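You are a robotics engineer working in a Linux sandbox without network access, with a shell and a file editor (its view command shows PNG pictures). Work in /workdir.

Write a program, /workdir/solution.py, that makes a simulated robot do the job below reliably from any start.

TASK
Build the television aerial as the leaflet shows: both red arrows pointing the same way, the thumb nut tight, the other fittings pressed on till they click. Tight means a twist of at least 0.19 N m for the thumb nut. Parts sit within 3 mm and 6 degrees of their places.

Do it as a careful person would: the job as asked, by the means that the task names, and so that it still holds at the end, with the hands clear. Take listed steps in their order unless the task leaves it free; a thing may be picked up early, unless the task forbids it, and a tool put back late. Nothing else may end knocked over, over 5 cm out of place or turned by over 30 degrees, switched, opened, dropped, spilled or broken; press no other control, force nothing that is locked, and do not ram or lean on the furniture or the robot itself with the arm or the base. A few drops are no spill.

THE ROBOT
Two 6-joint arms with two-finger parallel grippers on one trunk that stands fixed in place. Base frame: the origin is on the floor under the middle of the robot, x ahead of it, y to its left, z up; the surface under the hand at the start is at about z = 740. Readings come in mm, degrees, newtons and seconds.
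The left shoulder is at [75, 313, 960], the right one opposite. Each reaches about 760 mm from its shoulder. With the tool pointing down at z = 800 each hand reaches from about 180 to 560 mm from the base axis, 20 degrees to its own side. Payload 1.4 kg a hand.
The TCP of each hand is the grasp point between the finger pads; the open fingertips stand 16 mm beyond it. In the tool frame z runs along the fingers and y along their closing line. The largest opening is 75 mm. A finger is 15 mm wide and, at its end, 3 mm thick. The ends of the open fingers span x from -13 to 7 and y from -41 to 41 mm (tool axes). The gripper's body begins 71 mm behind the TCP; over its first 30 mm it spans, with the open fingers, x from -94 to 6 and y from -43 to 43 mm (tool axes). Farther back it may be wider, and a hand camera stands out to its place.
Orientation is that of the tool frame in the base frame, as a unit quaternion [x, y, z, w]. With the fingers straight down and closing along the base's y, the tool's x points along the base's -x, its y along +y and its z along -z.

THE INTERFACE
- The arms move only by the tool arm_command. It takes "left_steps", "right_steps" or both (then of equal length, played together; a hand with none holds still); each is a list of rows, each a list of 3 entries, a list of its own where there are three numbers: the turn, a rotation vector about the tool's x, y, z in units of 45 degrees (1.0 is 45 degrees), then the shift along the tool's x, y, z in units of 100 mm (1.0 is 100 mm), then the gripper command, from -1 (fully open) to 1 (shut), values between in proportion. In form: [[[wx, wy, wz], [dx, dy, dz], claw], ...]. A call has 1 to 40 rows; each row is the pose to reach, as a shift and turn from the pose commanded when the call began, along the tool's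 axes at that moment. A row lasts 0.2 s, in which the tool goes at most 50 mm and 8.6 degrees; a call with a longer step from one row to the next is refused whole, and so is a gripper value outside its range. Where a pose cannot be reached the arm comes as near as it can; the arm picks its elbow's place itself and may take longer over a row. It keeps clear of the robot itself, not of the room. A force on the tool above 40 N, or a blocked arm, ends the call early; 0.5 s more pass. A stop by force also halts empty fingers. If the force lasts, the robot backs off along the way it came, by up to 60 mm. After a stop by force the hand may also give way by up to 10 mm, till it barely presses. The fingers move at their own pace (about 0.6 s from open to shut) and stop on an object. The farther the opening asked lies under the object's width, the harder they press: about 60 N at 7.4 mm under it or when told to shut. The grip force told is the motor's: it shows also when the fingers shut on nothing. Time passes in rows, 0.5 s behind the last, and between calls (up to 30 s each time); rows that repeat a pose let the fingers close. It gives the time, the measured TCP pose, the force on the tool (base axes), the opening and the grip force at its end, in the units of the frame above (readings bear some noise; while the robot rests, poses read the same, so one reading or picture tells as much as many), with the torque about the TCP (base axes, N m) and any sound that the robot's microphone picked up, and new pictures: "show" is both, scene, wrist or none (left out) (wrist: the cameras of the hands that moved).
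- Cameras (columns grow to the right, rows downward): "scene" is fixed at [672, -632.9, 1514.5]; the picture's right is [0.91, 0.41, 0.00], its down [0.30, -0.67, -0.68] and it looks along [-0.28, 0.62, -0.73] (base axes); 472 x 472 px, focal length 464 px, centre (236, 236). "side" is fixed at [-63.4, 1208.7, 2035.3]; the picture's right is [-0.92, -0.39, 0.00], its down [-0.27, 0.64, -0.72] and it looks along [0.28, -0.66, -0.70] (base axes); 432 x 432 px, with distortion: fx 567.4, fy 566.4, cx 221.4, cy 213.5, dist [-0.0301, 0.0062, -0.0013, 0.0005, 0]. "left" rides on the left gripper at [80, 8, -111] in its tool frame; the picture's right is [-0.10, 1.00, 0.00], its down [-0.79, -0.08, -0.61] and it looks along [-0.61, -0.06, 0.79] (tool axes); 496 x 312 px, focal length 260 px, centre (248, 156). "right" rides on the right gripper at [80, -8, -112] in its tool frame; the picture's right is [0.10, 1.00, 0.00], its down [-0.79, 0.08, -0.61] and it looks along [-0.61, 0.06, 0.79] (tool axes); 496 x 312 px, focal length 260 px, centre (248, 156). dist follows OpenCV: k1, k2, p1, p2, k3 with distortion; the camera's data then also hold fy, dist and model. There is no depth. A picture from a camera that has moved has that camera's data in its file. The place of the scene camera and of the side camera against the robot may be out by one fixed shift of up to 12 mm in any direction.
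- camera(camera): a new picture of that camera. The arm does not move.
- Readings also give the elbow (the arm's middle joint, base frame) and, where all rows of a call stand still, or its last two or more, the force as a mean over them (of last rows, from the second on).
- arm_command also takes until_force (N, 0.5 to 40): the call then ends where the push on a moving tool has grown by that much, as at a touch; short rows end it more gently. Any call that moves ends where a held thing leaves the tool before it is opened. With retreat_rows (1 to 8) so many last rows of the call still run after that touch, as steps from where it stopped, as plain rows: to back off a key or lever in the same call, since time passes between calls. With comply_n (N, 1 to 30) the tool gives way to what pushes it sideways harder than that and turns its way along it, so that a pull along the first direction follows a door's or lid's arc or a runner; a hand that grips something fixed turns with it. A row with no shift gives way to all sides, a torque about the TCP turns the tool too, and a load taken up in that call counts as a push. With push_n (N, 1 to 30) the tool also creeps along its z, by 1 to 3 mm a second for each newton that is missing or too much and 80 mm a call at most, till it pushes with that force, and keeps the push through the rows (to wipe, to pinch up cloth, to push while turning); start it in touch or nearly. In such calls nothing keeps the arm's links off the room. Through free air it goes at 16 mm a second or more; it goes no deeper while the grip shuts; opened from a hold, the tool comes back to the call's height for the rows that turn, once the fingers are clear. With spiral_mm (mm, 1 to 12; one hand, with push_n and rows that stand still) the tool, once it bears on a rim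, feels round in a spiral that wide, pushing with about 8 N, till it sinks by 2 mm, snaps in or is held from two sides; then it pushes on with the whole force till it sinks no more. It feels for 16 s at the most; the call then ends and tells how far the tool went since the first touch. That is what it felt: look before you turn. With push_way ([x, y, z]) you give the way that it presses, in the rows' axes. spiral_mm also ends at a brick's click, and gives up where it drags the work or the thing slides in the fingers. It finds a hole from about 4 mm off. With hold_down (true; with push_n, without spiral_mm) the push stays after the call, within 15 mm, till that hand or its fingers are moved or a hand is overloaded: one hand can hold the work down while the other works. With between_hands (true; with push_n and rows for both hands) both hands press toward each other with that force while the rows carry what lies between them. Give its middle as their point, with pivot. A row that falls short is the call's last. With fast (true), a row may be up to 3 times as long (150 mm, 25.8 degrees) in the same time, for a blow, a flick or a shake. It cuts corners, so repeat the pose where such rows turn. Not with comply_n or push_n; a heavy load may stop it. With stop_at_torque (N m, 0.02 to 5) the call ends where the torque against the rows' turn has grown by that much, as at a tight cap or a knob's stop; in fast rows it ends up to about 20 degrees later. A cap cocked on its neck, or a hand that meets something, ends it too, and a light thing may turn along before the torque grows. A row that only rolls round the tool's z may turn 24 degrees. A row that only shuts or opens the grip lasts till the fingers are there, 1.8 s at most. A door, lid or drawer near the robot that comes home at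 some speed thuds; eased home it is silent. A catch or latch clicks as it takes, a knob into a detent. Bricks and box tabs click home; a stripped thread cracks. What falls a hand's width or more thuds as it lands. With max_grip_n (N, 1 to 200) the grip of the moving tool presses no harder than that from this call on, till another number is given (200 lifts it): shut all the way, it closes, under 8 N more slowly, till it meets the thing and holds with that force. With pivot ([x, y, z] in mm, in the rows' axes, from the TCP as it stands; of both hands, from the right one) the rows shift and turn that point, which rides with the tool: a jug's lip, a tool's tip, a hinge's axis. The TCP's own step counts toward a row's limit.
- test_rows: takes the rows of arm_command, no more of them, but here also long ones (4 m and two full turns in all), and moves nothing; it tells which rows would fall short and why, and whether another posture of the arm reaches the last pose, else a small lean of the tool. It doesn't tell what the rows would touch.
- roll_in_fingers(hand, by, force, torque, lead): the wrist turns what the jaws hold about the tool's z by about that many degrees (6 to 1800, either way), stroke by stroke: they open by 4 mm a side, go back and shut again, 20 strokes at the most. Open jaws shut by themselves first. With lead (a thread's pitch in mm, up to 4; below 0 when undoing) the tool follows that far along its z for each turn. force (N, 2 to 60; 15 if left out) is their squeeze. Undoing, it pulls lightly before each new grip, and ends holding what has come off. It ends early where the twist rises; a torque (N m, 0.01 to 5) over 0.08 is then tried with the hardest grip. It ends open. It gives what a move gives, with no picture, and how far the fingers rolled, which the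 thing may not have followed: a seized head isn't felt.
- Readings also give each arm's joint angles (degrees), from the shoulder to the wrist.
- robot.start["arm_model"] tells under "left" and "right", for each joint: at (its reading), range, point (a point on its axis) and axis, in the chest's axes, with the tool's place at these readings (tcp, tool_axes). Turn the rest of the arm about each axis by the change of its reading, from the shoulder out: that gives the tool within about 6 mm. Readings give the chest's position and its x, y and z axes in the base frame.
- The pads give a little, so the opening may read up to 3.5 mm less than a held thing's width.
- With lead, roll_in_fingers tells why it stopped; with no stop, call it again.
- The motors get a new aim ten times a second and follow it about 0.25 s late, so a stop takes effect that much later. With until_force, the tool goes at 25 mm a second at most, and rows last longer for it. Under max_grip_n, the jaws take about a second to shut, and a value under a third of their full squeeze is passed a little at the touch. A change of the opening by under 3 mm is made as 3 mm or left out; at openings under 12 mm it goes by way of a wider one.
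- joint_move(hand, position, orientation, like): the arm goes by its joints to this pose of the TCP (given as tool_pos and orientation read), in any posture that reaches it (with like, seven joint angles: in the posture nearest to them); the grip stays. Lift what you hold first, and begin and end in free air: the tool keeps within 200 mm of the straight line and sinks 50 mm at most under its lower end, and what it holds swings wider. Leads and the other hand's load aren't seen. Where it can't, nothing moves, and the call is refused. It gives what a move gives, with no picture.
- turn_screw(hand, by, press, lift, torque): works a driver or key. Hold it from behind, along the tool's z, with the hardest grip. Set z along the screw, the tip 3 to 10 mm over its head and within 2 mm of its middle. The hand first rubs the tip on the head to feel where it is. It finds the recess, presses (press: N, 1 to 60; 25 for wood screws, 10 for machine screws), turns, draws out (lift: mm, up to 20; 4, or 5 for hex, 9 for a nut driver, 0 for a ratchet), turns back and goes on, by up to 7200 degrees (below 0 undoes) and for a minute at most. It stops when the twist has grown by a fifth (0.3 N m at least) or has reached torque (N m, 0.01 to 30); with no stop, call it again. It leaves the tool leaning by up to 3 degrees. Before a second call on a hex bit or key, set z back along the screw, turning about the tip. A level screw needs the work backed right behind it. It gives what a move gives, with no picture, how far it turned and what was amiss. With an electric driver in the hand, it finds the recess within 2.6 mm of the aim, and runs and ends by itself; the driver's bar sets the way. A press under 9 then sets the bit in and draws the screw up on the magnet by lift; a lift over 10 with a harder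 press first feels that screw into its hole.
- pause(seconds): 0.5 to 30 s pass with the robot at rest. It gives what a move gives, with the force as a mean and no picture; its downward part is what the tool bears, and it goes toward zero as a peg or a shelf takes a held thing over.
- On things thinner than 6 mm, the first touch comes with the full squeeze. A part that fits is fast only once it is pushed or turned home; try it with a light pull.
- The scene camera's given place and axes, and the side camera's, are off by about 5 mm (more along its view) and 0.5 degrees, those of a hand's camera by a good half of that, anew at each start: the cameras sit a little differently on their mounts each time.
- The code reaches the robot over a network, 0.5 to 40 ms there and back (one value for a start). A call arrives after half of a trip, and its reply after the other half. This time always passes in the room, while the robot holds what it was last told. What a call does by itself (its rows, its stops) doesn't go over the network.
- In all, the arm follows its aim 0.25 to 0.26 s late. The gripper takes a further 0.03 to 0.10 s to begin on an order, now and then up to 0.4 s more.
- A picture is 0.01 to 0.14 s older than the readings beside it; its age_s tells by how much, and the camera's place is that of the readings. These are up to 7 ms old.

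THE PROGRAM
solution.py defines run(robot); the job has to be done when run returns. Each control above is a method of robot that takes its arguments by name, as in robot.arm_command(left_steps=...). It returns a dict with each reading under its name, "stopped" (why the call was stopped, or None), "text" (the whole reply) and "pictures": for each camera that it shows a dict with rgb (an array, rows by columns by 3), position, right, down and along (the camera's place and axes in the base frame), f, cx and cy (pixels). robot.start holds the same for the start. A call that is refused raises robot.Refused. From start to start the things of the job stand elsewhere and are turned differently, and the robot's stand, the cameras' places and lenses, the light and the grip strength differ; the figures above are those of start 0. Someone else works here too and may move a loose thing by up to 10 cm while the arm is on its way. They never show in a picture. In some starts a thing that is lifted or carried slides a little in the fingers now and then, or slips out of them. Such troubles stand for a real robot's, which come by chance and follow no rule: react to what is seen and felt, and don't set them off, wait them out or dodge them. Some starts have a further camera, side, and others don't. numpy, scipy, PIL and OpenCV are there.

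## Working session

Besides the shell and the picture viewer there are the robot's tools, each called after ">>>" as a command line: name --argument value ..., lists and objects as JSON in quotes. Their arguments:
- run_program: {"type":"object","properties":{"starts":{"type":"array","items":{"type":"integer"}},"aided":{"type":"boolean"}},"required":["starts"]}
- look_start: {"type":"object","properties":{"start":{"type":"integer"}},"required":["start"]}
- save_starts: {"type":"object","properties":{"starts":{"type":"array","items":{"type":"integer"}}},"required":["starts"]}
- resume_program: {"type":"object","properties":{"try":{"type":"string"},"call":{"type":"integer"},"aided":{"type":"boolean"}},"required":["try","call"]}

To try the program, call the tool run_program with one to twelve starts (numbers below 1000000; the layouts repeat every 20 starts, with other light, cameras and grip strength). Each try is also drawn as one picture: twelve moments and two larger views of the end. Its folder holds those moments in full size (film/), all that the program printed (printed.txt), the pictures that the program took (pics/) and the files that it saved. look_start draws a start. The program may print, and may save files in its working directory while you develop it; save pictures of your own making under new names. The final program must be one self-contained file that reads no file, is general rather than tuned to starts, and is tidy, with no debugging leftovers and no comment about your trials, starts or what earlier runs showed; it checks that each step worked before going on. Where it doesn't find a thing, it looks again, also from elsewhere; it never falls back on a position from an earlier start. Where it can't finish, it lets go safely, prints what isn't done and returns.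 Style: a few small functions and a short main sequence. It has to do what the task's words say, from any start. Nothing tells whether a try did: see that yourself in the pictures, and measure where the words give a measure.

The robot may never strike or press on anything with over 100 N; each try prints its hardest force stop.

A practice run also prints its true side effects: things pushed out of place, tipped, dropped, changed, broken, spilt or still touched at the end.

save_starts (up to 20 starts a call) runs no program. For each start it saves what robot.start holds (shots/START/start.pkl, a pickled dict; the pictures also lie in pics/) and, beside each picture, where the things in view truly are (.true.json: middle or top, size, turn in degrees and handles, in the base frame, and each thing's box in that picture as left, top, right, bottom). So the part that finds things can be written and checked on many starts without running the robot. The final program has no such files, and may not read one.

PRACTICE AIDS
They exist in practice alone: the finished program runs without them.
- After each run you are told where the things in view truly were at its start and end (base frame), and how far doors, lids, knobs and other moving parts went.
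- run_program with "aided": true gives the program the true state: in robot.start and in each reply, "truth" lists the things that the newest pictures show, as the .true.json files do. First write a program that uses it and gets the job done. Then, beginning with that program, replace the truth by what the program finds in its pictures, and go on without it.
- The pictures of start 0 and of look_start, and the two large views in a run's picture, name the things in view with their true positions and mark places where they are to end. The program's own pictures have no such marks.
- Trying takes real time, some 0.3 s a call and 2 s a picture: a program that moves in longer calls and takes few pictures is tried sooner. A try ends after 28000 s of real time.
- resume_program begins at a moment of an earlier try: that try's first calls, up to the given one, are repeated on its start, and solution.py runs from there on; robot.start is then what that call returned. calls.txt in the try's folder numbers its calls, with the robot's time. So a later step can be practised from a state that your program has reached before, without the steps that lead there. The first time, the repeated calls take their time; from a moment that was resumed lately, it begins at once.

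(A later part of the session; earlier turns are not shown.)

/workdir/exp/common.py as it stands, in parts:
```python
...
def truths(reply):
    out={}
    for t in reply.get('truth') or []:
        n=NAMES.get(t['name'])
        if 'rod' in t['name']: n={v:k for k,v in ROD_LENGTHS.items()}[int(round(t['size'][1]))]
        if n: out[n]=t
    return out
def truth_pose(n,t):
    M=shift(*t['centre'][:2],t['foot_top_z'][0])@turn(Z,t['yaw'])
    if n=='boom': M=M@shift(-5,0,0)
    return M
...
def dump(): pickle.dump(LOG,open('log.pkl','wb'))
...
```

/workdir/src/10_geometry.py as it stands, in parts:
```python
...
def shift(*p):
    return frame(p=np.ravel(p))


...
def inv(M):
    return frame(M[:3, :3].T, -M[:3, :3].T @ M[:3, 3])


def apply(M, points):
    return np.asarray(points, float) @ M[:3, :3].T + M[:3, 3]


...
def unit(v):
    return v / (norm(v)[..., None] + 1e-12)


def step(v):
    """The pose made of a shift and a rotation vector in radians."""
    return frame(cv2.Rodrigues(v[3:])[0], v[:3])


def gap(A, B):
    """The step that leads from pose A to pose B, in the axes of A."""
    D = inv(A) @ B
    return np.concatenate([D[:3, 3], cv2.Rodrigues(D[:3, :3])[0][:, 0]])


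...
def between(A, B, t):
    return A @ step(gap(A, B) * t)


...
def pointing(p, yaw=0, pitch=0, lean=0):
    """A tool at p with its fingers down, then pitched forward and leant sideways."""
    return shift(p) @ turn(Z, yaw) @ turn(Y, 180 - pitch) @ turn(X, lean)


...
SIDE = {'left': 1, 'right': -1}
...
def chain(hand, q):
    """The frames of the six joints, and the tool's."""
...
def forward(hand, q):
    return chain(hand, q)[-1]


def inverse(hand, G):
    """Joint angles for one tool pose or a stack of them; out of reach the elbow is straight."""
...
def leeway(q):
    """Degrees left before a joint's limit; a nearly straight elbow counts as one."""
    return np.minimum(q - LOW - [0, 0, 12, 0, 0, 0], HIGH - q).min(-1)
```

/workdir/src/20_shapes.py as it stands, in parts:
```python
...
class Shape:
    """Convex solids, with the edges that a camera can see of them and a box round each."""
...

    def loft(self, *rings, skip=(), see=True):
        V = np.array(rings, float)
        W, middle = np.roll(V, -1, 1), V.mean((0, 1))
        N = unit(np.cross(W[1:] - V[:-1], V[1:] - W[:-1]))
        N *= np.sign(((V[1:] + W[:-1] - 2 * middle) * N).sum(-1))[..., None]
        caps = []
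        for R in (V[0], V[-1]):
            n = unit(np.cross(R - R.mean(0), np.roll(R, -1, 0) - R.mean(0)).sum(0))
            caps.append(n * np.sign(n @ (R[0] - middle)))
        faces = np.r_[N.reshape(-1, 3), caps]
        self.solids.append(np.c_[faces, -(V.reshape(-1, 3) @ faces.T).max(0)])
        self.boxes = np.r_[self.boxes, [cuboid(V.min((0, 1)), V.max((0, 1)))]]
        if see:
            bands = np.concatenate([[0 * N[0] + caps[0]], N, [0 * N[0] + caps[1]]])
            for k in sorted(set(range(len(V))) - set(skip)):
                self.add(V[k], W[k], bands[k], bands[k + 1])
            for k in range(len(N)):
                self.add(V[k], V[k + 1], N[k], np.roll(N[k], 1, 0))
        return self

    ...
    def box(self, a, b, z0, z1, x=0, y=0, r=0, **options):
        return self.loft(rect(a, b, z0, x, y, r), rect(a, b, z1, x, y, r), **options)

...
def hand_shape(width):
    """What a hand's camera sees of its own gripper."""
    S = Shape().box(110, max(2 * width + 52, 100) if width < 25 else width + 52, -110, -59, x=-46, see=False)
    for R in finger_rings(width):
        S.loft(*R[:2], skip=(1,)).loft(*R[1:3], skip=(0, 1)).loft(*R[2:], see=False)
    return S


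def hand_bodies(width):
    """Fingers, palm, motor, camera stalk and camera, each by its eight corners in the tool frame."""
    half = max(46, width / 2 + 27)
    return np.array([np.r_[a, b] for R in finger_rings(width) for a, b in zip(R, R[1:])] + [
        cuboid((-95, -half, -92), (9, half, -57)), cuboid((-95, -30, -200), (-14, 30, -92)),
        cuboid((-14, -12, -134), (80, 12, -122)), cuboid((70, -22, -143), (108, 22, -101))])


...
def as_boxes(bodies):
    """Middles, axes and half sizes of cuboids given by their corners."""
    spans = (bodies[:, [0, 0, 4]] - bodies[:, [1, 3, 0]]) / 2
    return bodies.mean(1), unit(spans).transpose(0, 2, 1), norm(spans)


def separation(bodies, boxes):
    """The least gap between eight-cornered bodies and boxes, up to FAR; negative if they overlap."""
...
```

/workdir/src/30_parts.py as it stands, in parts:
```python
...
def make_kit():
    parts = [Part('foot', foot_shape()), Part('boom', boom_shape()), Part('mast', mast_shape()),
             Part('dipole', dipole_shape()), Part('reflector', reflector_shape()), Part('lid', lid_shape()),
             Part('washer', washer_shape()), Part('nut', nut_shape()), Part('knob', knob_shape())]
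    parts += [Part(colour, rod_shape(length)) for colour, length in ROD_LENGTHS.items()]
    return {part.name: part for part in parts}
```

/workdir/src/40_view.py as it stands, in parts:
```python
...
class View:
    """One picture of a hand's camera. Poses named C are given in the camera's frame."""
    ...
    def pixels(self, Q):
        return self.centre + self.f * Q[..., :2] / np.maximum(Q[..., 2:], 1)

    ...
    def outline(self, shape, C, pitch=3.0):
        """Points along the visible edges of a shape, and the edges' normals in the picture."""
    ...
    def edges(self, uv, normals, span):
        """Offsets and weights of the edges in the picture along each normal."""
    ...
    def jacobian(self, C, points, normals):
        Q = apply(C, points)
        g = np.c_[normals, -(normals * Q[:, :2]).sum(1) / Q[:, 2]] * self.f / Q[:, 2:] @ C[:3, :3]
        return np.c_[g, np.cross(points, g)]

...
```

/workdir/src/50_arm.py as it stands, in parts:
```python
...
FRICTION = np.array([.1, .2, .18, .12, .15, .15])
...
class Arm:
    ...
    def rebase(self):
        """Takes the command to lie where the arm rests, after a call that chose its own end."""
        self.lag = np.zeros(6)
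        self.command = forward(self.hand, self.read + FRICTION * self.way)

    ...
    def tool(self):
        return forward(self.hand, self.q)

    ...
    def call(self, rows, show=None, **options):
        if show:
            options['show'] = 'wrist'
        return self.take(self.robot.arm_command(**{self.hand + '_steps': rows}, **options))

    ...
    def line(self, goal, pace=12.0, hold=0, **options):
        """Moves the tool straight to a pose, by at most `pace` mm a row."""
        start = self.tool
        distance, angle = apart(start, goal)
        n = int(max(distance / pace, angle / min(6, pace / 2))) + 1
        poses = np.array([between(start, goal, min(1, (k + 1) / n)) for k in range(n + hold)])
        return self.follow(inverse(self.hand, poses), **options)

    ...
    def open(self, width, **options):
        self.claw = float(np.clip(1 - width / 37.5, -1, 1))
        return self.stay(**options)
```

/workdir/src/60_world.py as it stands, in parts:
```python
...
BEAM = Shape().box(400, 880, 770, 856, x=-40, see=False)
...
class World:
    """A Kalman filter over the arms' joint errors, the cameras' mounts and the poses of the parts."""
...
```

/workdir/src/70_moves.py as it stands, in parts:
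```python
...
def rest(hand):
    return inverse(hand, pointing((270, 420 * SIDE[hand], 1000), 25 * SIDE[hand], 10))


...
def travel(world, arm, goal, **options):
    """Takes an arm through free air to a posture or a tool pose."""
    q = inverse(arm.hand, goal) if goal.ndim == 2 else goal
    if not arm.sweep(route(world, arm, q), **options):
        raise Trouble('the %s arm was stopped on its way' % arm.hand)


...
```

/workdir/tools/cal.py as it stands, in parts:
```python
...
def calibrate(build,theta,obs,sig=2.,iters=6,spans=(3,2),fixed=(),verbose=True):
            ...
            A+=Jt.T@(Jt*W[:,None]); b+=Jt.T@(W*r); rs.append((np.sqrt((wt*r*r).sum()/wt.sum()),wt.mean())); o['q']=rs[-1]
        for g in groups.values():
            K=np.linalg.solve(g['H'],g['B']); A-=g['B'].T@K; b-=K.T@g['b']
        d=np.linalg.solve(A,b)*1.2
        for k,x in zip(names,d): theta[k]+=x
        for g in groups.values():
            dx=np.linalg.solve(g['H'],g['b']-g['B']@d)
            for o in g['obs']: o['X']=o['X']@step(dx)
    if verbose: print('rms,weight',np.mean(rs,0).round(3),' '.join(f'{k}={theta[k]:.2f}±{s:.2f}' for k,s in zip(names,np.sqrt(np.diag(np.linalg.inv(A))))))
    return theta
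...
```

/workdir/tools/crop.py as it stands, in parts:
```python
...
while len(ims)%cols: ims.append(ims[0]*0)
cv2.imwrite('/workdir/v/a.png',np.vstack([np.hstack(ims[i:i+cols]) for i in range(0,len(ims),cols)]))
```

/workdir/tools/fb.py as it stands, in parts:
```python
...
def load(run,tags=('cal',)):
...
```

>>> run_program --starts '[3,4]' --aided true

```text
start 3: the program ran to its end; ended at 310 s after 106 calls; force stops 0; side effects: none; picture: runs/008_start3/film.png
truly, at the start (base frame, mm): aerial foot middle [379.0, -1.0, 759.0], turned 125.0 degrees; aerial boom middle [214.0, -3.0, 749.0], turned -93.0 degrees; thick washer middle [220.0, -278.0, 750.0], turned 90.0 degrees; aerial mast middle [280.0, -248.0, 815.0], turned -90.0 degrees; gain knob middle [324.0, -226.0, 756.0], turned 103.0 degrees; thumb nut middle [220.0, -338.0, 755.0], turned 90.0 degrees; reflector grid middle [455.0, -328.0, 797.0], turned 0.0 degrees; loop dipole middle [375.0, -328.0, 760.0], turned 0.0 degrees; dipole lid middle [314.0, -319.0, 754.0], turned 106.0 degrees; director rod middle [297.0, 343.0, 760.0], turned -6.0 degrees; director rod middle [422.0, 330.0, 760.0], turned -6.0 degrees; director rod middle [257.0, 300.0, 755.0], turned 170.0 degrees; director rod middle [380.0, 334.0, 760.0], turned -6.0 degrees; director rod middle [213.0, 352.0, 760.0], turned -6.0 degrees; director rod middle [338.0, 338.0, 760.0], turned -6.0 degrees; director rod middle [464.0, 325.0, 760.0], turned -6.0 degrees
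truly, at the end (base frame, mm): aerial foot middle [379.0, -1.0, 759.0], turned 125.0 degrees; aerial boom middle [214.0, -3.0, 749.0], turned -93.0 degrees; thick washer middle [220.0, -278.0, 750.0], turned 90.0 degrees; aerial mast middle [280.0, -248.0, 815.0], turned -90.0 degrees; gain knob middle [324.0, -226.0, 756.0], turned 103.0 degrees; thumb nut middle [220.0, -338.0, 755.0], turned 90.0 degrees; reflector grid middle [455.0, -328.0, 797.0], turned 0.0 degrees; loop dipole middle [375.0, -328.0, 760.0], turned 0.0 degrees; dipole lid middle [314.0, -319.0, 754.0], turned 106.0 degrees; director rod middle [297.0, 343.0, 760.0], turned -6.0 degrees; director rod middle [422.0, 330.0, 760.0], turned -6.0 degrees; director rod middle [257.0, 300.0, 755.0], turned 170.0 degrees; director rod middle [380.0, 334.0, 760.0], turned -6.0 degrees; director rod middle [213.0, 352.0, 760.0], turned -6.0 degrees; director rod middle [338.0, 338.0, 760.0], turned -6.0 degrees; director rod middle [464.0, 325.0, 760.0], turned -6.0 degrees
mount 0.8719387939792506
mount 0.868775261278146
left 0.7796999924412933 [ 0.4  -0.46  0.43  0.05  0.52  2.12] [0.11 0.14 0.22 0.17 0.11 0.21]
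right 0.7316986611975964 [ 1.91 -3.08  3.79 -4.97  1.14  0.73] [0.11 0.16 0.24 0.2  0.11 0.2 ]
[[ 0.42 -1.08  0.1  -1.46  1.89 -1.47  1.32  0.16 -0.41 -1.32  0.71 -0.07  0.9 ]
 [ 0.07 -0.74  0.86 -0.86  0.57 -0.06 -0.43  0.65 -0.55  0.74 -0.53  0.25 -0.53]
 [ 1.58 -0.2  -0.41 -0.4   1.68 -1.41  0.69 -0.1   0.19 -0.7  -1.28  1.19  0.31]]
[[ 0.18 -1.1   0.68 -0.13  0.08  0.88  0.16 -0.37  0.97  0.44  0.28 -2.1   1.81]
 [-0.   -0.01  0.1  -0.35 -0.24  0.08  0.47  0.15 -0.41  0.62  0.49 -0.59  0.55]
 [-0.2   0.74  0.28 -1.18  1.57  0.55  0.3  -1.65 -0.01 -0.77  0.36 -0.5   1.25]]

start 4: the program crashed; ended at 199 s after 76 calls; force stops 0; side effects: none; picture: runs/008_start4/film.png
truly, at the start (base frame, mm): aerial foot middle [387.0, 46.0, 759.0], turned -133.0 degrees; aerial boom middle [222.0, 107.0, 749.0], turned -89.0 degrees; thick washer middle [220.0, -178.0, 750.0], turned 90.0 degrees; aerial mast middle [280.0, -148.0, 815.0], turned -90.0 degrees; gain knob middle [208.0, -356.0, 748.0], turned -52.0 degrees; thumb nut middle [220.0, -238.0, 755.0], turned 90.0 degrees; reflector grid middle [455.0, -228.0, 797.0], turned 0.0 degrees; loop dipole middle [375.0, -228.0, 760.0], turned 0.0 degrees; dipole lid middle [322.0, -190.0, 754.0], turned 177.0 degrees; director rod middle [306.0, 474.0, 755.0], turned 6.0 degrees; director rod middle [426.0, 413.0, 760.0], turned -2.0 degrees; director rod middle [263.0, 461.0, 755.0], turned 173.0 degrees; director rod middle [374.0, 401.0, 755.0], turned -6.0 degrees; director rod middle [216.0, 422.0, 760.0], turned -2.0 degrees; director rod middle [342.0, 417.0, 760.0], turned -2.0 degrees; director rod middle [500.0, 420.0, 747.0], turned 14.0 degrees
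truly, at the end (base frame, mm): aerial foot middle [387.0, 46.0, 759.0], turned -133.0 degrees; aerial boom middle [222.0, 107.0, 749.0], turned -89.0 degrees; thick washer middle [220.0, -178.0, 750.0], turned 90.0 degrees; aerial mast middle [280.0, -148.0, 815.0], turned -90.0 degrees; gain knob middle [208.0, -356.0, 748.0], turned -52.0 degrees; thumb nut middle [220.0, -238.0, 755.0], turned 90.0 degrees; reflector grid middle [455.0, -228.0, 797.0], turned 0.0 degrees; loop dipole middle [375.0, -228.0, 760.0], turned 0.0 degrees; dipole lid middle [322.0, -190.0, 754.0], turned 177.0 degrees; director rod middle [306.0, 474.0, 755.0], turned 6.0 degrees; director rod middle [426.0, 413.0, 760.0], turned -2.0 degrees; director rod middle [263.0, 461.0, 755.0], turned 173.0 degrees; director rod middle [374.0, 401.0, 755.0], turned -6.0 degrees; director rod middle [216.0, 422.0, 760.0], turned -2.0 degrees; director rod middle [342.0, 417.0, 760.0], turned -2.0 degrees; director rod middle [500.0, 420.0, 747.0], turned 14.0 degrees
mount 0.8282005596115933
mount 0.8367868543581568
left 0.7376858819569033 [ 2.34  0.87 -1.1   3.15  2.61  0.03] [0.11 0.15 0.22 0.18 0.11 0.23]
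right 0.8458688372577935 [ 1.13 -1.85  2.45 -3.37  0.25 -3.63] [0.1  0.16 0.27 0.2  0.11 0.19]
[[ 0.03 -1.12  1.26 -0.05  0.46 -0.64 -0.83  0.04  1.24 -0.79 -0.3   0.47  0.22]
 [ 1.18 -1.07 -0.34  0.45 -0.64 -0.17  0.11 -0.54  1.3  -0.78  0.44  0.28 -0.62]
 [ 0.51 -0.05 -0.31 -0.54  0.63 -0.19 -0.9   0.42  0.46 -0.97 -1.41  2.5   0.21]]
Traceback (most recent call last):
  File "solution.py", line 870, in run
    v=look_at(w,a,pt,165,dirs)
  File "solution.py", line 817, in look_at
    travel(world, arm, q, show=True)
    ~~~~~~^^^^^^^^^^^^^^^^^^^^^^^^^^
  File "solution.py", line 781, in travel
    if not arm.sweep(route(world, arm, q), **options):
           ~~~~~~~~~^^^^^^^^^^^^^^^^^^^^^^^^^^^^^^^^^
  File "solution.py", line 571, in sweep
    return self.follow(targets + targets[-1:], **options)
           ~~~~~~~~~~~^^^^^^^^^^^^^^^^^^^^^^^^^^^^^^^^^^^
  File "solution.py", line 539, in follow
    reply = self.call(self.rows(targets[k:k + 40]), **(options if k + 40 >= len(targets) else {}))
  File "solution.py", line 531, in call
    return self.take(self.robot.arm_command(**{self.hand + '_steps': rows}, **options))
                     ~~~~~~~~~~~~~~~~~~~~~~^^^^^^^^^^^^^^^^^^^^^^^^^^^^^^^^^^^^^^^^^^^
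Refused: row 1 steps farther than a row can; nothing moved
```

```bash
cd /workdir; tail -5 runs/008_start4/calls.txt | cut -c1-300; grep -c . runs/008_start3/calls.txt; sed -n 1,12p runs/008_start3/calls.txt | cut -c1-200; ls runs/008_start4; python - <<'E'
import pickle,numpy as np
np.set_printoptions(precision=1,suppress=True,linewidth=170)
L=pickle.load(open('runs/008_start4/log.pkl','rb'))
for r in L[-12:]: print(r['tag'],r['hand'],r['read'],r['camera'][:3,3],r['t'])
E
```

```text
71 190.1 s arm_command
72 191.0 s arm_command
73 193.3 s arm_command
74 194.3 s arm_command
75 198.9 s arm_command
106
1 0.1 s camera
2 3.0 s arm_command
3 6.2 s arm_command
4 10.1 s arm_command
5 14.2 s arm_command
6 17.0 s arm_command
7 23.0 s arm_command
8 25.6 s arm_command
9 29.6 s arm_command
10 34.0 s arm_command
11 38.0 s arm_command
12 41.6 s arm_command
calls.txt
film
film.png
log.pkl
pics
printed.txt
solution.py
washer right [  6.  -32.6 134.6  82.1 -21.5 -58.1] [ 134.8 -374.8 1016.3] 181.0
washer right [  5.9 -32.8 134.8  82.2 -21.6 -58.4] [ 134.3 -375.1 1015.7] 182.0
washer right [  5.9 -32.8 134.8  82.2 -21.6 -58.4] [ 134.3 -375.1 1015.7] 182.9
nut right [  6.  -33.2 134.8  82.2 -21.5 -57.6] [ 132.6 -374.5 1016.3] 183.8
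nut right [ 15.6 -30.  125.   87.6 -28.5 -86.4] [ 214.6 -339.3 1037.1] 186.1
nut right [ 15.6 -29.9 125.   87.5 -28.4 -86.5] [ 214.9 -339.3 1037. ] 186.9
nut right [ 16.1 -29.4 124.8  87.8 -29.  -83.4] [ 208.8 -339.  1036.2] 187.9
knob right [ 34.2 -29.  127.2  85.6  -6.9 -33.1] [ 131.6 -336.8 1070.3] 190.1
knob right [ 34.1 -29.  127.2  85.6  -6.9 -33.1] [ 131.6 -336.9 1070.3] 191.0
knob right [  0.1 -53.4 138.2  79.8 -37.1 -49. ] [  92.5 -346.5  996. ] 193.3
knob right [ -0.8 -53.  138.2  81.2 -36.1 -48. ] [  85.4 -348.1  997.5] 194.3
lid right [ 35.  -30.6 115.3  74.3  18.8  51.3] [ 103.4 -188.5 1083.9] 198.9
```

```bash
cd /workdir; cat > exp/fric.py <<'E'
def rows_to(a,poses):
    return [[(np.degrees(g[3:])/45).tolist(),(g[:3]/100).tolist(),a.claw] for g in (gap(a.command,M) for M in poses)]
def run(robot):
    w=World(robot); L,R=w.arms; out={}
    FRICTION[:]=0
    for a in (L,R): a.rebase(); travel(w,a,pointing((330,330*SIDE[a.hand],930),0,10))
    a=R
    q0=inverse('right',a.command); seq=[0,.1,.2,.3,.4,.5,.6,1.,1.1,1.,.9,.8,.7,.6,.5,.4,0,.5,0,2,0,-2,0,0]; res=[]
    for s in seq:
        G=forward('right',q0+s); a.call(rows_to(a,[G,G])); a.command=G; res.append(a.read-q0)
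    for s,r in zip(seq,res): print(s,r-s)
    for G in (pointing((200,-300,770),0,0),pointing((200,-300,770),90,0),pointing((700,-300,770),0,0)):
        r=robot.test_rows(right_steps=rows_to(a,[between(a.command,G,t) for t in (.5,.8,1)])); print({k:v for k,v in r.items() if k!='pictures'})
    a.line(pointing((230,-330,860),0,0)); print(a.reply['text'][:900],a.tool[:3,3])
E
./mk fric
```

```text
(no output)
```

>>> run_program --starts '[4]'

```text
start 4: the program ran to its end; ended at 28 s after 30 calls; force stops 0; side effects: none; picture: runs/009_start4/film.png
truly, at the start (base frame, mm): aerial foot middle [387.0, 46.0, 759.0], turned -133.0 degrees; aerial boom middle [222.0, 107.0, 749.0], turned -89.0 degrees; thick washer middle [220.0, -178.0, 750.0], turned 90.0 degrees; aerial mast middle [280.0, -148.0, 815.0], turned -90.0 degrees; gain knob middle [208.0, -356.0, 748.0], turned -52.0 degrees; thumb nut middle [220.0, -238.0, 755.0], turned 90.0 degrees; reflector grid middle [455.0, -228.0, 797.0], turned 0.0 degrees; loop dipole middle [375.0, -228.0, 760.0], turned 0.0 degrees; dipole lid middle [322.0, -190.0, 754.0], turned 177.0 degrees; director rod middle [306.0, 474.0, 755.0], turned 6.0 degrees; director rod middle [426.0, 413.0, 760.0], turned -2.0 degrees; director rod middle [263.0, 461.0, 755.0], turned 173.0 degrees; director rod middle [374.0, 401.0, 755.0], turned -6.0 degrees; director rod middle [216.0, 422.0, 760.0], turned -2.0 degrees; director rod middle [342.0, 417.0, 760.0], turned -2.0 degrees; director rod middle [500.0, 420.0, 747.0], turned 14.0 degrees
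truly, at the end (base frame, mm): aerial foot middle [387.0, 46.0, 759.0], turned -133.0 degrees; aerial boom middle [222.0, 107.0, 749.0], turned -89.0 degrees; thick washer middle [220.0, -178.0, 750.0], turned 90.0 degrees; aerial mast middle [280.0, -148.0, 815.0], turned -90.0 degrees; gain knob middle [208.0, -356.0, 748.0], turned -52.0 degrees; thumb nut middle [220.0, -238.0, 755.0], turned 90.0 degrees; reflector grid middle [455.0, -228.0, 797.0], turned 0.0 degrees; loop dipole middle [375.0, -228.0, 760.0], turned 0.0 degrees; dipole lid middle [322.0, -190.0, 754.0], turned 177.0 degrees; director rod middle [306.0, 474.0, 755.0], turned 6.0 degrees; director rod middle [426.0, 413.0, 760.0], turned -2.0 degrees; director rod middle [263.0, 461.0, 755.0], turned 173.0 degrees; director rod middle [374.0, 401.0, 755.0], turned -6.0 degrees; director rod middle [216.0, 422.0, 760.0], turned -2.0 degrees; director rod middle [342.0, 417.0, 760.0], turned -2.0 degrees; director rod middle [500.0, 420.0, 747.0], turned 14.0 degrees
 0.13 0.12 0.24 0.16 0.28]
0.6 [ 0.18  0.3  -0.1   0.15  0.09  0.35]
0.5 [0.37 0.22 0.07 0.13 0.3  0.52]
0.4 [ 0.22  0.34 -0.1   0.26  0.07 -0.17]
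0 [ 0.2   0.12  0.29 -0.2   0.29  0.17]
0.5 [-0.07 -0.15  0.02 -0.36  0.01 -0.23]
0 [ 0.29 -0.    0.38  0.08  0.32  0.15]
2 [-0.09 -0.37 -0.06 -0.04 -0.24 -0.21]
0 [0.08 0.03 0.16 0.17 0.06 0.19]
-2 [0.15 0.18 0.13 0.14 0.19 0.1 ]
0 [ 0.06 -0.68  0.3  -0.06 -0.04 -0.04]
0 [ 0.06 -0.68  0.3  -0.06 -0.04 -0.04]
{'stopped': None, 'text': "right hand would fall short: row 3 (row 3: the arm would meet the robot's body; short by 8.0 mm and 0.0 degrees; no clear posture reaches the last pose from here; it does with the tool turned by [-11.0, 11.0, 0.0] degrees about the base axes)", 'right hand would fall short': "row 3 (row 3: the arm would meet the robot's body; short by 8.0 mm and 0.0 degrees; no clear posture reaches the last pose from here; it does with the tool turned by [-11.0, 11.0, 0.0] degrees about the base axes)"}
{'stopped': None, 'text': "right hand would fall short: row 3 (row 3: the arm would meet the robot's body; short by 44.0 mm and 19.0 degrees; no clear posture reaches the last pose from here)", 'right hand would fall short': "row 3 (row 3: the arm would meet the robot's body; short by 44.0 mm and 19.0 degrees; no clear posture reaches the last pose from here)"}
{'stopped': None, 'text': 'right hand would fall short: row 2, 3 (row 2: joint 4 at its end (1 is at the shoulder); short by 76.0 mm and 2.0 degrees; no clear posture reaches the last pose from here)', 'right hand would fall short': 'row 2, 3 (row 2: joint 4 at its end (1 is at the shoulder); short by 76.0 mm and 2.0 degrees; no clear posture reaches the last pose from here)'}
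t: 28.1
left_tool_pos: [329.0, 330.3, 929.5]
left_orientation: [-0.002, 0.996, 0.002, 0.085]
left_ft_force: [1.3, -0.2, -0.7]
left_torque: [0.0, 0.01, -0.02]
left_width: 74.9
left_gripper_force: 0.0
left_joint angles: [-6.0, 1.3, 0.0, 114.0, 55.0, 89.2, -5.7]
left_elbow: [85.9, 303.1, 1224.0]
right_tool_pos: [229.9, -327.5, 859.8]
right_orientation: [-0.003, 1.0, 0.003, 0.001]
right_ft_force: [-0.3, 0.4, -0.5]
right_torque: [-0.03, -0.01, 0.04]
right_width: 74.9
right_gripper_force: 0.0
right_joint angles: [-7.5, -5.4, 0.0, 138.3, 47.1, 89.6, -7.8]
right_elbow: [55.1, -299.0, 1222.9]
right joints allow a turn about the tool's z of: [140.0, -120.0]
chest position: [0.3, -0.0, 960.1]
chest axes: [[1.0, 0.0, 0.0], [0.0, 1.0, 0.0], [0.0, 0.0, 1.0]] [ 229.9 -327.5  859.8]
```

```bash
cd /workdir; head -24 runs/009_start4/printed.txt
```

```text
0 [-0.06  0.27 -0.29  0.25  0.24 -0.09]
0.1 [-0.03 -0.07 -0.06  0.05  0.16 -0.05]
0.2 [-0.07 -0.07 -0.02 -0.17  0.09 -0.09]
0.3 [ 0.13  0.01 -0.17 -0.08  0.17 -0.14]
0.4 [ 0.02  0.15 -0.04 -0.19  0.12 -0.14]
0.5 [-0.07  0.07  0.08 -0.29 -0.07 -0.23]
0.6 [-0.01  0.01 -0.07 -0.05 -0.   -0.18]
1.0 [ 0.12 -0.22  0.06 -0.02  0.02  0.15]
1.1 [ 0.07 -0.21 -0.12  0.07 -0.06  0.09]
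1.0 [ 0.09 -0.11  0.04 -0.01  0.02  0.11]
0.9 [ 0.18  0.21 -0.07  0.21  0.13  0.21]
0.8 [0.19 0.23 0.09 0.21 0.09 0.22]
0.7 [0.25 0.13 0.12 0.24 0.16 0.28]
0.6 [ 0.18  0.3  -0.1   0.15  0.09  0.35]
0.5 [0.37 0.22 0.07 0.13 0.3  0.52]
0.4 [ 0.22  0.34 -0.1   0.26  0.07 -0.17]
0 [ 0.2   0.12  0.29 -0.2   0.29  0.17]
0.5 [-0.07 -0.15  0.02 -0.36  0.01 -0.23]
0 [ 0.29 -0.    0.38  0.08  0.32  0.15]
2 [-0.09 -0.37 -0.06 -0.04 -0.24 -0.21]
0 [0.08 0.03 0.16 0.17 0.06 0.19]
-2 [0.15 0.18 0.13 0.14 0.19 0.1 ]
0 [ 0.06 -0.68  0.3  -0.06 -0.04 -0.04]
0 [ 0.06 -0.68  0.3  -0.06 -0.04 -0.04]
```

```bash
cd /workdir; cat > exp/self.py <<'E'
import re
def rows_to(a,poses):
    return [[(np.degrees(g[3:])/45).tolist(),(g[:3]/100).tolist(),a.claw] for g in (gap(a.command,M) for M in poses)]
def run(robot):
    w=World(robot); L,R=w.arms; rng=np.random.default_rng(1); out=[]
    for a in (L,R): travel(w,a,rest(a.hand))
    for a,width in ((R,75),(L,22)):
        s=SIDE[a.hand]; travel(w,a,pointing((380,330*s,930),0,10)); a.open(width)
        n=0
        while n<170:
            low=n%3>0
            G=pointing((rng.uniform(130,190) if low else rng.uniform(60,200),s*rng.uniform(-60,520),rng.uniform(745,800) if low else rng.uniform(800,1050)),rng.uniform(-180,180),rng.uniform(-30,40),rng.uniform(-25,25)*(n%2))
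            d=np.array([1.,0,0]) if n%4 else unit(np.array([.5,0,1.]))
            Ps=np.array([shift(d*k)@G for k in np.linspace(170,0,35)]); Q=inverse(a.hand,Ps)
            if leeway(Q).min()<2: continue
            pre=[forward(a.hand,q) for q in np.linspace(a.read,Q[0],6)[1:-1]]
            try: r=robot.test_rows(**{a.hand+'_steps':rows_to(a,pre+list(Ps))})
            except robot.Refused as e: print(e); continue
            n+=1; out.append(dict(hand=a.hand,width=width,Q=Q,text=r['text']))
        travel(w,a,rest(a.hand))
    pickle.dump(out,open('log.pkl','wb'))
    print(out[0]['text'],r.keys())
E
./mk self
```

```text
(no output)
```

>>> run_program --starts '[8]'

```text
start 8: the program ran to its end; ended at 16 s after 348 calls; force stops 0; side effects: none; picture: runs/010_start8/film.png
truly, at the start (base frame, mm): aerial foot middle [359.0, 86.0, 759.0], turned 57.0 degrees; aerial boom middle [209.0, 40.0, 749.0], turned 87.0 degrees; thick washer middle [276.0, -338.0, 750.0], turned 105.0 degrees; aerial mast middle [280.0, -198.0, 815.0], turned -90.0 degrees; gain knob middle [181.0, -364.0, 752.0], turned -156.0 degrees; thumb nut middle [220.0, -288.0, 755.0], turned 90.0 degrees; reflector grid middle [455.0, -278.0, 797.0], turned 0.0 degrees; loop dipole middle [375.0, -278.0, 760.0], turned 0.0 degrees; dipole lid middle [311.0, -267.0, 754.0], turned -135.0 degrees; director rod middle [273.0, 350.0, 760.0], turned 2.0 degrees; director rod middle [399.0, 355.0, 760.0], turned 2.0 degrees; director rod middle [231.0, 349.0, 760.0], turned 2.0 degrees; director rod middle [357.0, 353.0, 760.0], turned 2.0 degrees; director rod middle [189.0, 347.0, 760.0], turned 2.0 degrees; director rod middle [315.0, 352.0, 760.0],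 turned 2.0 degrees; director rod middle [469.0, 405.0, 751.0], turned 2.0 degrees
truly, at the end (base frame, mm): aerial foot middle [359.0, 86.0, 759.0], turned 57.0 degrees; aerial boom middle [209.0, 40.0, 749.0], turned 87.0 degrees; thick washer middle [276.0, -338.0, 750.0], turned 105.0 degrees; aerial mast middle [280.0, -198.0, 815.0], turned -90.0 degrees; gain knob middle [181.0, -364.0, 752.0], turned -156.0 degrees; thumb nut middle [220.0, -288.0, 755.0], turned 90.0 degrees; reflector grid middle [455.0, -278.0, 797.0], turned 0.0 degrees; loop dipole middle [375.0, -278.0, 760.0], turned 0.0 degrees; dipole lid middle [311.0, -267.0, 754.0], turned -135.0 degrees; director rod middle [273.0, 350.0, 760.0], turned 2.0 degrees; director rod middle [399.0, 355.0, 760.0], turned 2.0 degrees; director rod middle [231.0, 349.0, 760.0], turned 2.0 degrees; director rod middle [357.0, 353.0, 760.0], turned 2.0 degrees; director rod middle [189.0, 347.0, 760.0], turned 2.0 degrees; director rod middle [315.0, 352.0, 760.0], turned 2.0 degrees; director rod middle [469.0, 405.0, 751.0], turned 2.0 degrees
every row is in reach dict_keys(['stopped', 'text', 'left hand would fall short', 'pictures'])
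```

```bash
cd /workdir; cat > tools/lib.py <<'E'
import glob as _g
exec(''.join(open(f).read() for f in sorted(_g.glob('/workdir/src/[1-8]*.py')))+open('/workdir/exp/common.py').read())
E
cat > /tmp/h.py <<'E'
import sys,re; sys.path.insert(0,'/workdir/tools')
from lib import *
import lib; lib.FAR=150
from collections import Counter
D=pickle.load(open('/workdir/runs/010_start8/log.pkl','rb')); why=Counter(); B=[]
for d in D:
    m=re.search(r'\(row (\d+): ([^;]*);',d['text'])
    if not m: why['ok']+=1; d['k']=None; continue
    why[m.group(2)]+=1; d['k']=int(m.group(1))-5; d['why']=m.group(2)
print(why)
beam=as_boxes(Shape().box(400,880,790,852,x=-45).boxes)
def feats(d,q):
    F=chain(d['hand'],q); H=apply(F[6],hand_bodies(d['width'])); s=SIDE[d['hand']]
    col=as_boxes(apply(F[0],Shape().box(80,80,-108,40).boxes)); up=as_boxes(apply(F[1],Shape().box(60,70,0,264).boxes))
    per=[separation(H[k:k+1],beam) for k in range(len(H))]
    return np.r_[min(per),np.argmin(per),separation(H,col),separation(H,up)]
rows=[]
for d in D:
    if d['k'] is not None and d['k']>0:
        q=(d['Q'][d['k']]+d['Q'][d['k']-1])/2; rows.append(np.r_[feats(d,q),d['width'],forward(d['hand'],q)[:3,3],q])
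A=np.array(rows); np.set_printoptions(precision=0)
for w in (75,22):
  for piece in range(10):
    k=(A[:,1]==piece)&(A[:,4]==w)&(A[:,0]<45)
    if k.any(): print(w,piece,np.sort(A[k,0]))
print(A[A[:,0]>=30][:45])
ok=np.array([np.min([feats(d,q) for q in d['Q'][::3]],0) for d in D if d['k'] is None]); print(np.sort(ok[:,0])[:20],np.sort(ok[:,2])[:20],np.sort(ok[:,3])[:20])
E
python /tmp/h.py
```

```text
Counter({"the arm would meet the robot's body": 271, 'ok': 66, 'joint 6 at its end (1 is at the shoulder)': 3})
75 0 [ 3.  3.  3.  3.  4.  4.  4.  5.  6.  7.  7.  7.  7.  7.  8.  8.  8.  8.  9.  9.  9. 10. 10. 12. 44.]
75 1 [-0.  4.  5.  6.  6.  7.  7.  8.  8.  9.  9. 34.]
75 2 [9. 9.]
75 3 [-2.  4.  6.  6.  6.  6.  7.  8.  8.  9. 10. 10. 21. 32.]
75 4 [-3.  5.  6.  7.  7.  9. 10.]
75 5 [5.]
75 6 [-15. -13. -11. -10.  -8.  -6.  -5.  -4.  -4.  -4.  -4.  -3.  -3.  -2.   1.   1.   2.   2.   2.   2.   2.   3.   3.   3.   3.   3.   3.   3.   4.   4.   4.   4.   4.
   4.   4.   5.   5.   5.   6.   6.   6.   6.   6.   7.   7.   9.]
75 7 [-25. -25.]
75 9 [-21. -15. -14. -13. -12. -10.  -9.  -8.  -5.  -5.  -4.  -4.  -4.  -2.  -2.  -1.  -1.   3.   5.   6.  25.]
22 0 [ 2.  5.  5.  5.  5.  8. 33. 41.]
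22 1 [0. 5. 5. 8. 9. 9.]
22 2 [ 2.  6. 36.]
22 3 [ 3.  4.  4.  5.  6.  6.  6.  6.  6.  6.  7.  7.  7.  8.  9.  9.  9. 10. 10. 11. 14. 23. 38.]
22 4 [ 7.  8.  8.  8. 10. 10. 10. 20.]
22 5 [ 5.  7.  7.  8. 10.]
22 6 [-13. -12.  -8.  -6.  -5.  -5.  -5.  -4.  -4.  -3.  -3.  -3.  -3.  -3.  -2.  -2.  -2.  -2.  -2.  -1.  -1.  -1.  -1.  -1.  -0.  -0.  -0.  -0.  -0.   0.   0.   0.   0.
   1.   1.   1.   1.   1.   2.   3.   3.   3.   3.   4.   5.   6.  10.  10.  19.]
22 7 [-9. -8.]
22 9 [-21. -19. -16. -16. -15. -12. -12. -12. -10.  -9.  -9.  -8.  -7.  -7.  -6.  -6.  -5.  -4.  -3.   1.   4.  16.  16.]
[[  56.    3.  -13.   -3.   75.  141. -228.  925.   54.  -51.  146.   68.   19.   47.]
 [  51.    0.    4.    1.   75.  216. -220.  890.   33.  -19.  140.   49.   10.   17.]
 [  34.    1.   12.   18.   75.  203. -366.  885.  -66.  -18.  150.   61.  -22.   94.]
 [  49.    0.  150.  150.   75.  110.    2.  931.   92.   18.   98.   72.   35.   67.]
 [  44.    0.   16.   11.   75.  164. -253.  908.   61.   -9.  139.   72.   13.  -45.]
 [  83.    0.   -5.    3.   75.  183. -335.  966.   28.  -45.  140.   74.   22.  -40.]
 [  83.    9.    2.    0.   75.  271. -308.  927.  -24.  -32.  145.   39.  -32.  -13.]
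 [  66.    0.    0.    2.   75.  131. -204.  936.    6.  -19.  140.   78.  -19.   52.]
 [  90.    3.  -15.   -9.   75.   89. -430.  959.  -59.  -55.  142.   65.   24.   37.]
 [  32.    3.   11.    6.   75.  184. -233.  913.  -14.  -32.  149.   61.  -24.   42.]
 [  33.    0.   -8.   -9.   22.  194.  240.  884.  -19.  -18.  141.   54.   -1.  -20.]
 [  59.    3.   22.   19.   22.  185.  385.  925.   -9.  -33.  147.   70.  -23.   92.]
 [  45.    0.  103.   98.   22.   73.   56.  914. -102.  -19.  139.   40.  -33.  -55.]
 [  45.    3.  -24.  -11.   22.  204.  238.  890.   -6.  -37.  151.   47.   23.   28.]
 [  41.    0.    5.    5.   22.  114.  212.  910.  -65.  -39.  145.   78.  -18. -106.]
 [  94.    3.   15.   18.   22.  136.  439.  964.   14.  -48.  146.   73.  -28.   90.]
 [  36.    2.   -5.   -5.   22.  218.  381.  861.   52.  -14.  148.   38.   22.  -18.]
 [  38.    3.  -12.  -18.   22.  204.  319.  847.    4.  -14.  148.   43.    1.   17.]]
[-6. -5. -3. -2. -1.  1.  1.  4. 10. 10. 10. 10. 12. 16. 18. 19. 20. 22. 22. 22.] [-14.  -8.  -7.  -5.  -3.  23.  27.  32.  34.  39.  40.  44.  44.  46.  47.  51.  53.  54.  54.  56.] [-12.  -8.  -2.   4.  25.  27.  29.  32.  32.  33.  33.  45.  45.  46.  46.  48.  48.  48.  48.  49.]
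```

```bash
cd /workdir; python - <<'E'
s=open('src/20_shapes.py').read()
s=s.replace("def loft(self, *rings, skip=(), see=True):","def loft(self, *rings, skip=(), see=True, solid=True):")
s=s.replace("""        self.solids.append(np.c_[faces, -(V.reshape(-1, 3) @ faces.T).max(0)])
""","""        if solid:
            self.solids.append(np.c_[faces, -(V.reshape(-1, 3) @ faces.T).max(0)])
""")
open('src/20_shapes.py','w').write(s)
E
cat >> tools/lib.py <<'E'
def load(run):
    out=[]
    for r in pickle.load(open(f'/workdir/runs/{run}/log.pkl','rb')):
        v=View(r); v.r=r; v.camera=r['camera']; v.hand=hand_shape(r['width']); v.screens=[(v.hand,r['mount'],1.2),(BEAM,v.camera,4)]; out.append(v)
    return out
def draw(v,items,scale=3,g=1.6,box=None):
    im=cv2.resize(np.ascontiguousarray(v.rgb[:,:,::-1]),None,fx=scale,fy=scale,interpolation=cv2.INTER_CUBIC); im=(255*(im/255.)**(1/g)).astype(np.uint8)
    for shape,C,*col in items:
        P=v.outline(shape,C,2.)[0]
        for u in (v.pixels(apply(C,P))+.5)*scale-.5: cv2.circle(im,tuple(int(round(a)) for a in u),0,col[0] if col else (0,255,255),-1)
    if box is not None:
        (u,w),(a,b)=box; im=cv2.getRectSubPix(im,(a,b),(float(round((u+.5)*scale))+.5*((a+1)%2),float(round((w+.5)*scale))+.5*((b+1)%2)))
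    return np.ascontiguousarray(im[::-1,::-1])
def sheet(ims,c,out='/workdir/v/a.png'):
    H=max(i.shape[0] for i in ims); W=max(i.shape[1] for i in ims); o=np.zeros((H*-(-len(ims)//c),W*c,3),np.uint8)
    for k,i in enumerate(ims): o[k//c*H:k//c*H+i.shape[0],k%c*W:k%c*W+i.shape[1]]=i
    cv2.imwrite(out,o)
def start_truth(s):
    import json; th={}
    for f in _g.glob(f'/workdir/shots/{s%20}/pics/*.true.json'): th.update(truths({'truth':json.load(open(f))['things']}))
    return th
def calibrate(build,theta,obs,sig=1.5,iters=10,spans=(4,2),fixed=()):
    names=[k for k in theta if k not in fixed]; t0=dict(theta)
    for it in range(iters):
        cache={}; n=len(names); A=np.eye(n)/sig**2; b=-np.array([theta[k]-t0[k] for k in names])/sig**2; gs=[]; rs=[]
        for o in obs:
            arg=o.get('arg')
            if arg not in cache: cache[arg]=[build(theta,arg)]+[build({**theta,k:theta[k]+.02},arg) for k in names]
            S=cache[arg]; v=o['view']; C=o['C']; P,nn=v.outline(S[0],C); e,t=v.sampled
            if len(P)<10: continue
            span=max(spans[1],spans[0]-it*(spans[0]-spans[1])/max(1,iters-3))
            off,w=v.edges(v.pixels(apply(C,P)),nn,round(span)+1); sg=span*.3
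            k=w*np.exp(-.5*(off/sg)**2); tot=k.sum(1); wt=tot/(tot+.15); r=(k*off).sum(1)/(tot+1e-9)
            J=v.jacobian(C,P,nn); Jt=np.array([((s.edges[e,:3]+t[:,None]*(s.edges[e,3:6]-s.edges[e,:3])-P)*J[:,:3]).sum(1)/.02 for s in S[1:]]).T
            W=wt/.5; g=dict(H=o['prior']+J.T@(J*W[:,None]),b=-o['prior']@gap(o['C0'],C)+J.T@(W*r),B=J.T@(Jt*W[:,None]),o=o); gs.append(g)
            A+=Jt.T@(Jt*W[:,None]); b+=Jt.T@(W*r); rs.append((np.sqrt((wt*r*r).sum()/wt.sum()),(w*np.exp(-.5*(off/.7)**2)).max(1).mean())); o['q']=rs[-1]
        for g in gs: K=np.linalg.solve(g['H'],g['B']); A-=g['B'].T@K; b-=K.T@g['b']
        d=np.linalg.solve(A,b)*1.3
        for k,x in zip(names,d): theta[k]+=x
        for g in gs: g['o']['C']=g['o']['C']@step(np.linalg.solve(g['H'],g['b']-g['B']@d))
    print(len(rs),'rms,quality',np.mean(rs,0).round(2),' '.join(f'{k}={theta[k]:.2f}±{s:.2f}' for k,s in zip(names,np.sqrt(np.diag(np.linalg.inv(A))))))
    print('  mean shift',np.mean([gap(o['C0'],o['C'])*[1,1,1,57,57,57] for o in obs],0),'sd',np.std([gap(o['C0'],o['C'])*[1,1,1,57,57,57] for o in obs],0))
    return theta
E
cat > /tmp/h.py <<'E'
import sys; sys.path.insert(0,'/workdir/tools')
from lib import *
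V=load('008_start3'); th=start_truth(3); K=make_kit(); ims=[]
for n,sc in (('reflector',1.6),('dipole',1.6),('mast',3),('knob',5)):
    for v in [v for v in V if v.r['tag']==n][:4]:
        C=inv(v.camera)@truth_pose(n,th[n]); ims.append(draw(v,[(K[n].shape,C)] if n in('mast','knob') else [],sc,box=(v.pixels(apply(C,[0,0,{'reflector':45,'mast':105}.get(n,10)])),(400,300))))
sheet(ims,4); print({n:(t['size'],t['foot_top_z']) for n,t in th.items()})
E
python /tmp/h.py
```

```text
{'foot': ([204.0, 124.0, 39.0], [740.0, 779.0]), 'boom': ([390.0, 22.0, 19.0], [740.0, 759.0]), 'washer': ([25.0, 25.0, 5.0], [748.0, 753.0]), 'mast': ([25.0, 16.0, 134.0], [748.0, 881.0]), 'knob': ([23.0, 23.0, 16.0], [748.0, 764.0]), 'nut': ([27.0, 27.0, 14.0], [748.0, 762.0]), 'reflector': ([14.0, 214.0, 98.0], [748.0, 846.0]), 'dipole': ([36.0, 221.0, 24.0], [748.0, 772.0]), 'lid': ([36.0, 48.0, 13.0], [748.0, 761.0]), 'red': ([14.0, 171.0, 24.0], [748.0, 772.0]), 'orange': ([14.0, 161.0, 24.0], [748.0, 772.0]), 'yellow': ([14.0, 151.0, 24.0], [748.0, 762.0]), 'green': ([14.0, 141.0, 24.0], [748.0, 772.0]), 'blue': ([14.0, 131.0, 24.0], [748.0, 772.0]), 'purple': ([14.0, 121.0, 24.0], [748.0, 772.0]), 'white': ([14.0, 111.0, 24.0], [748.0, 772.0])}
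```

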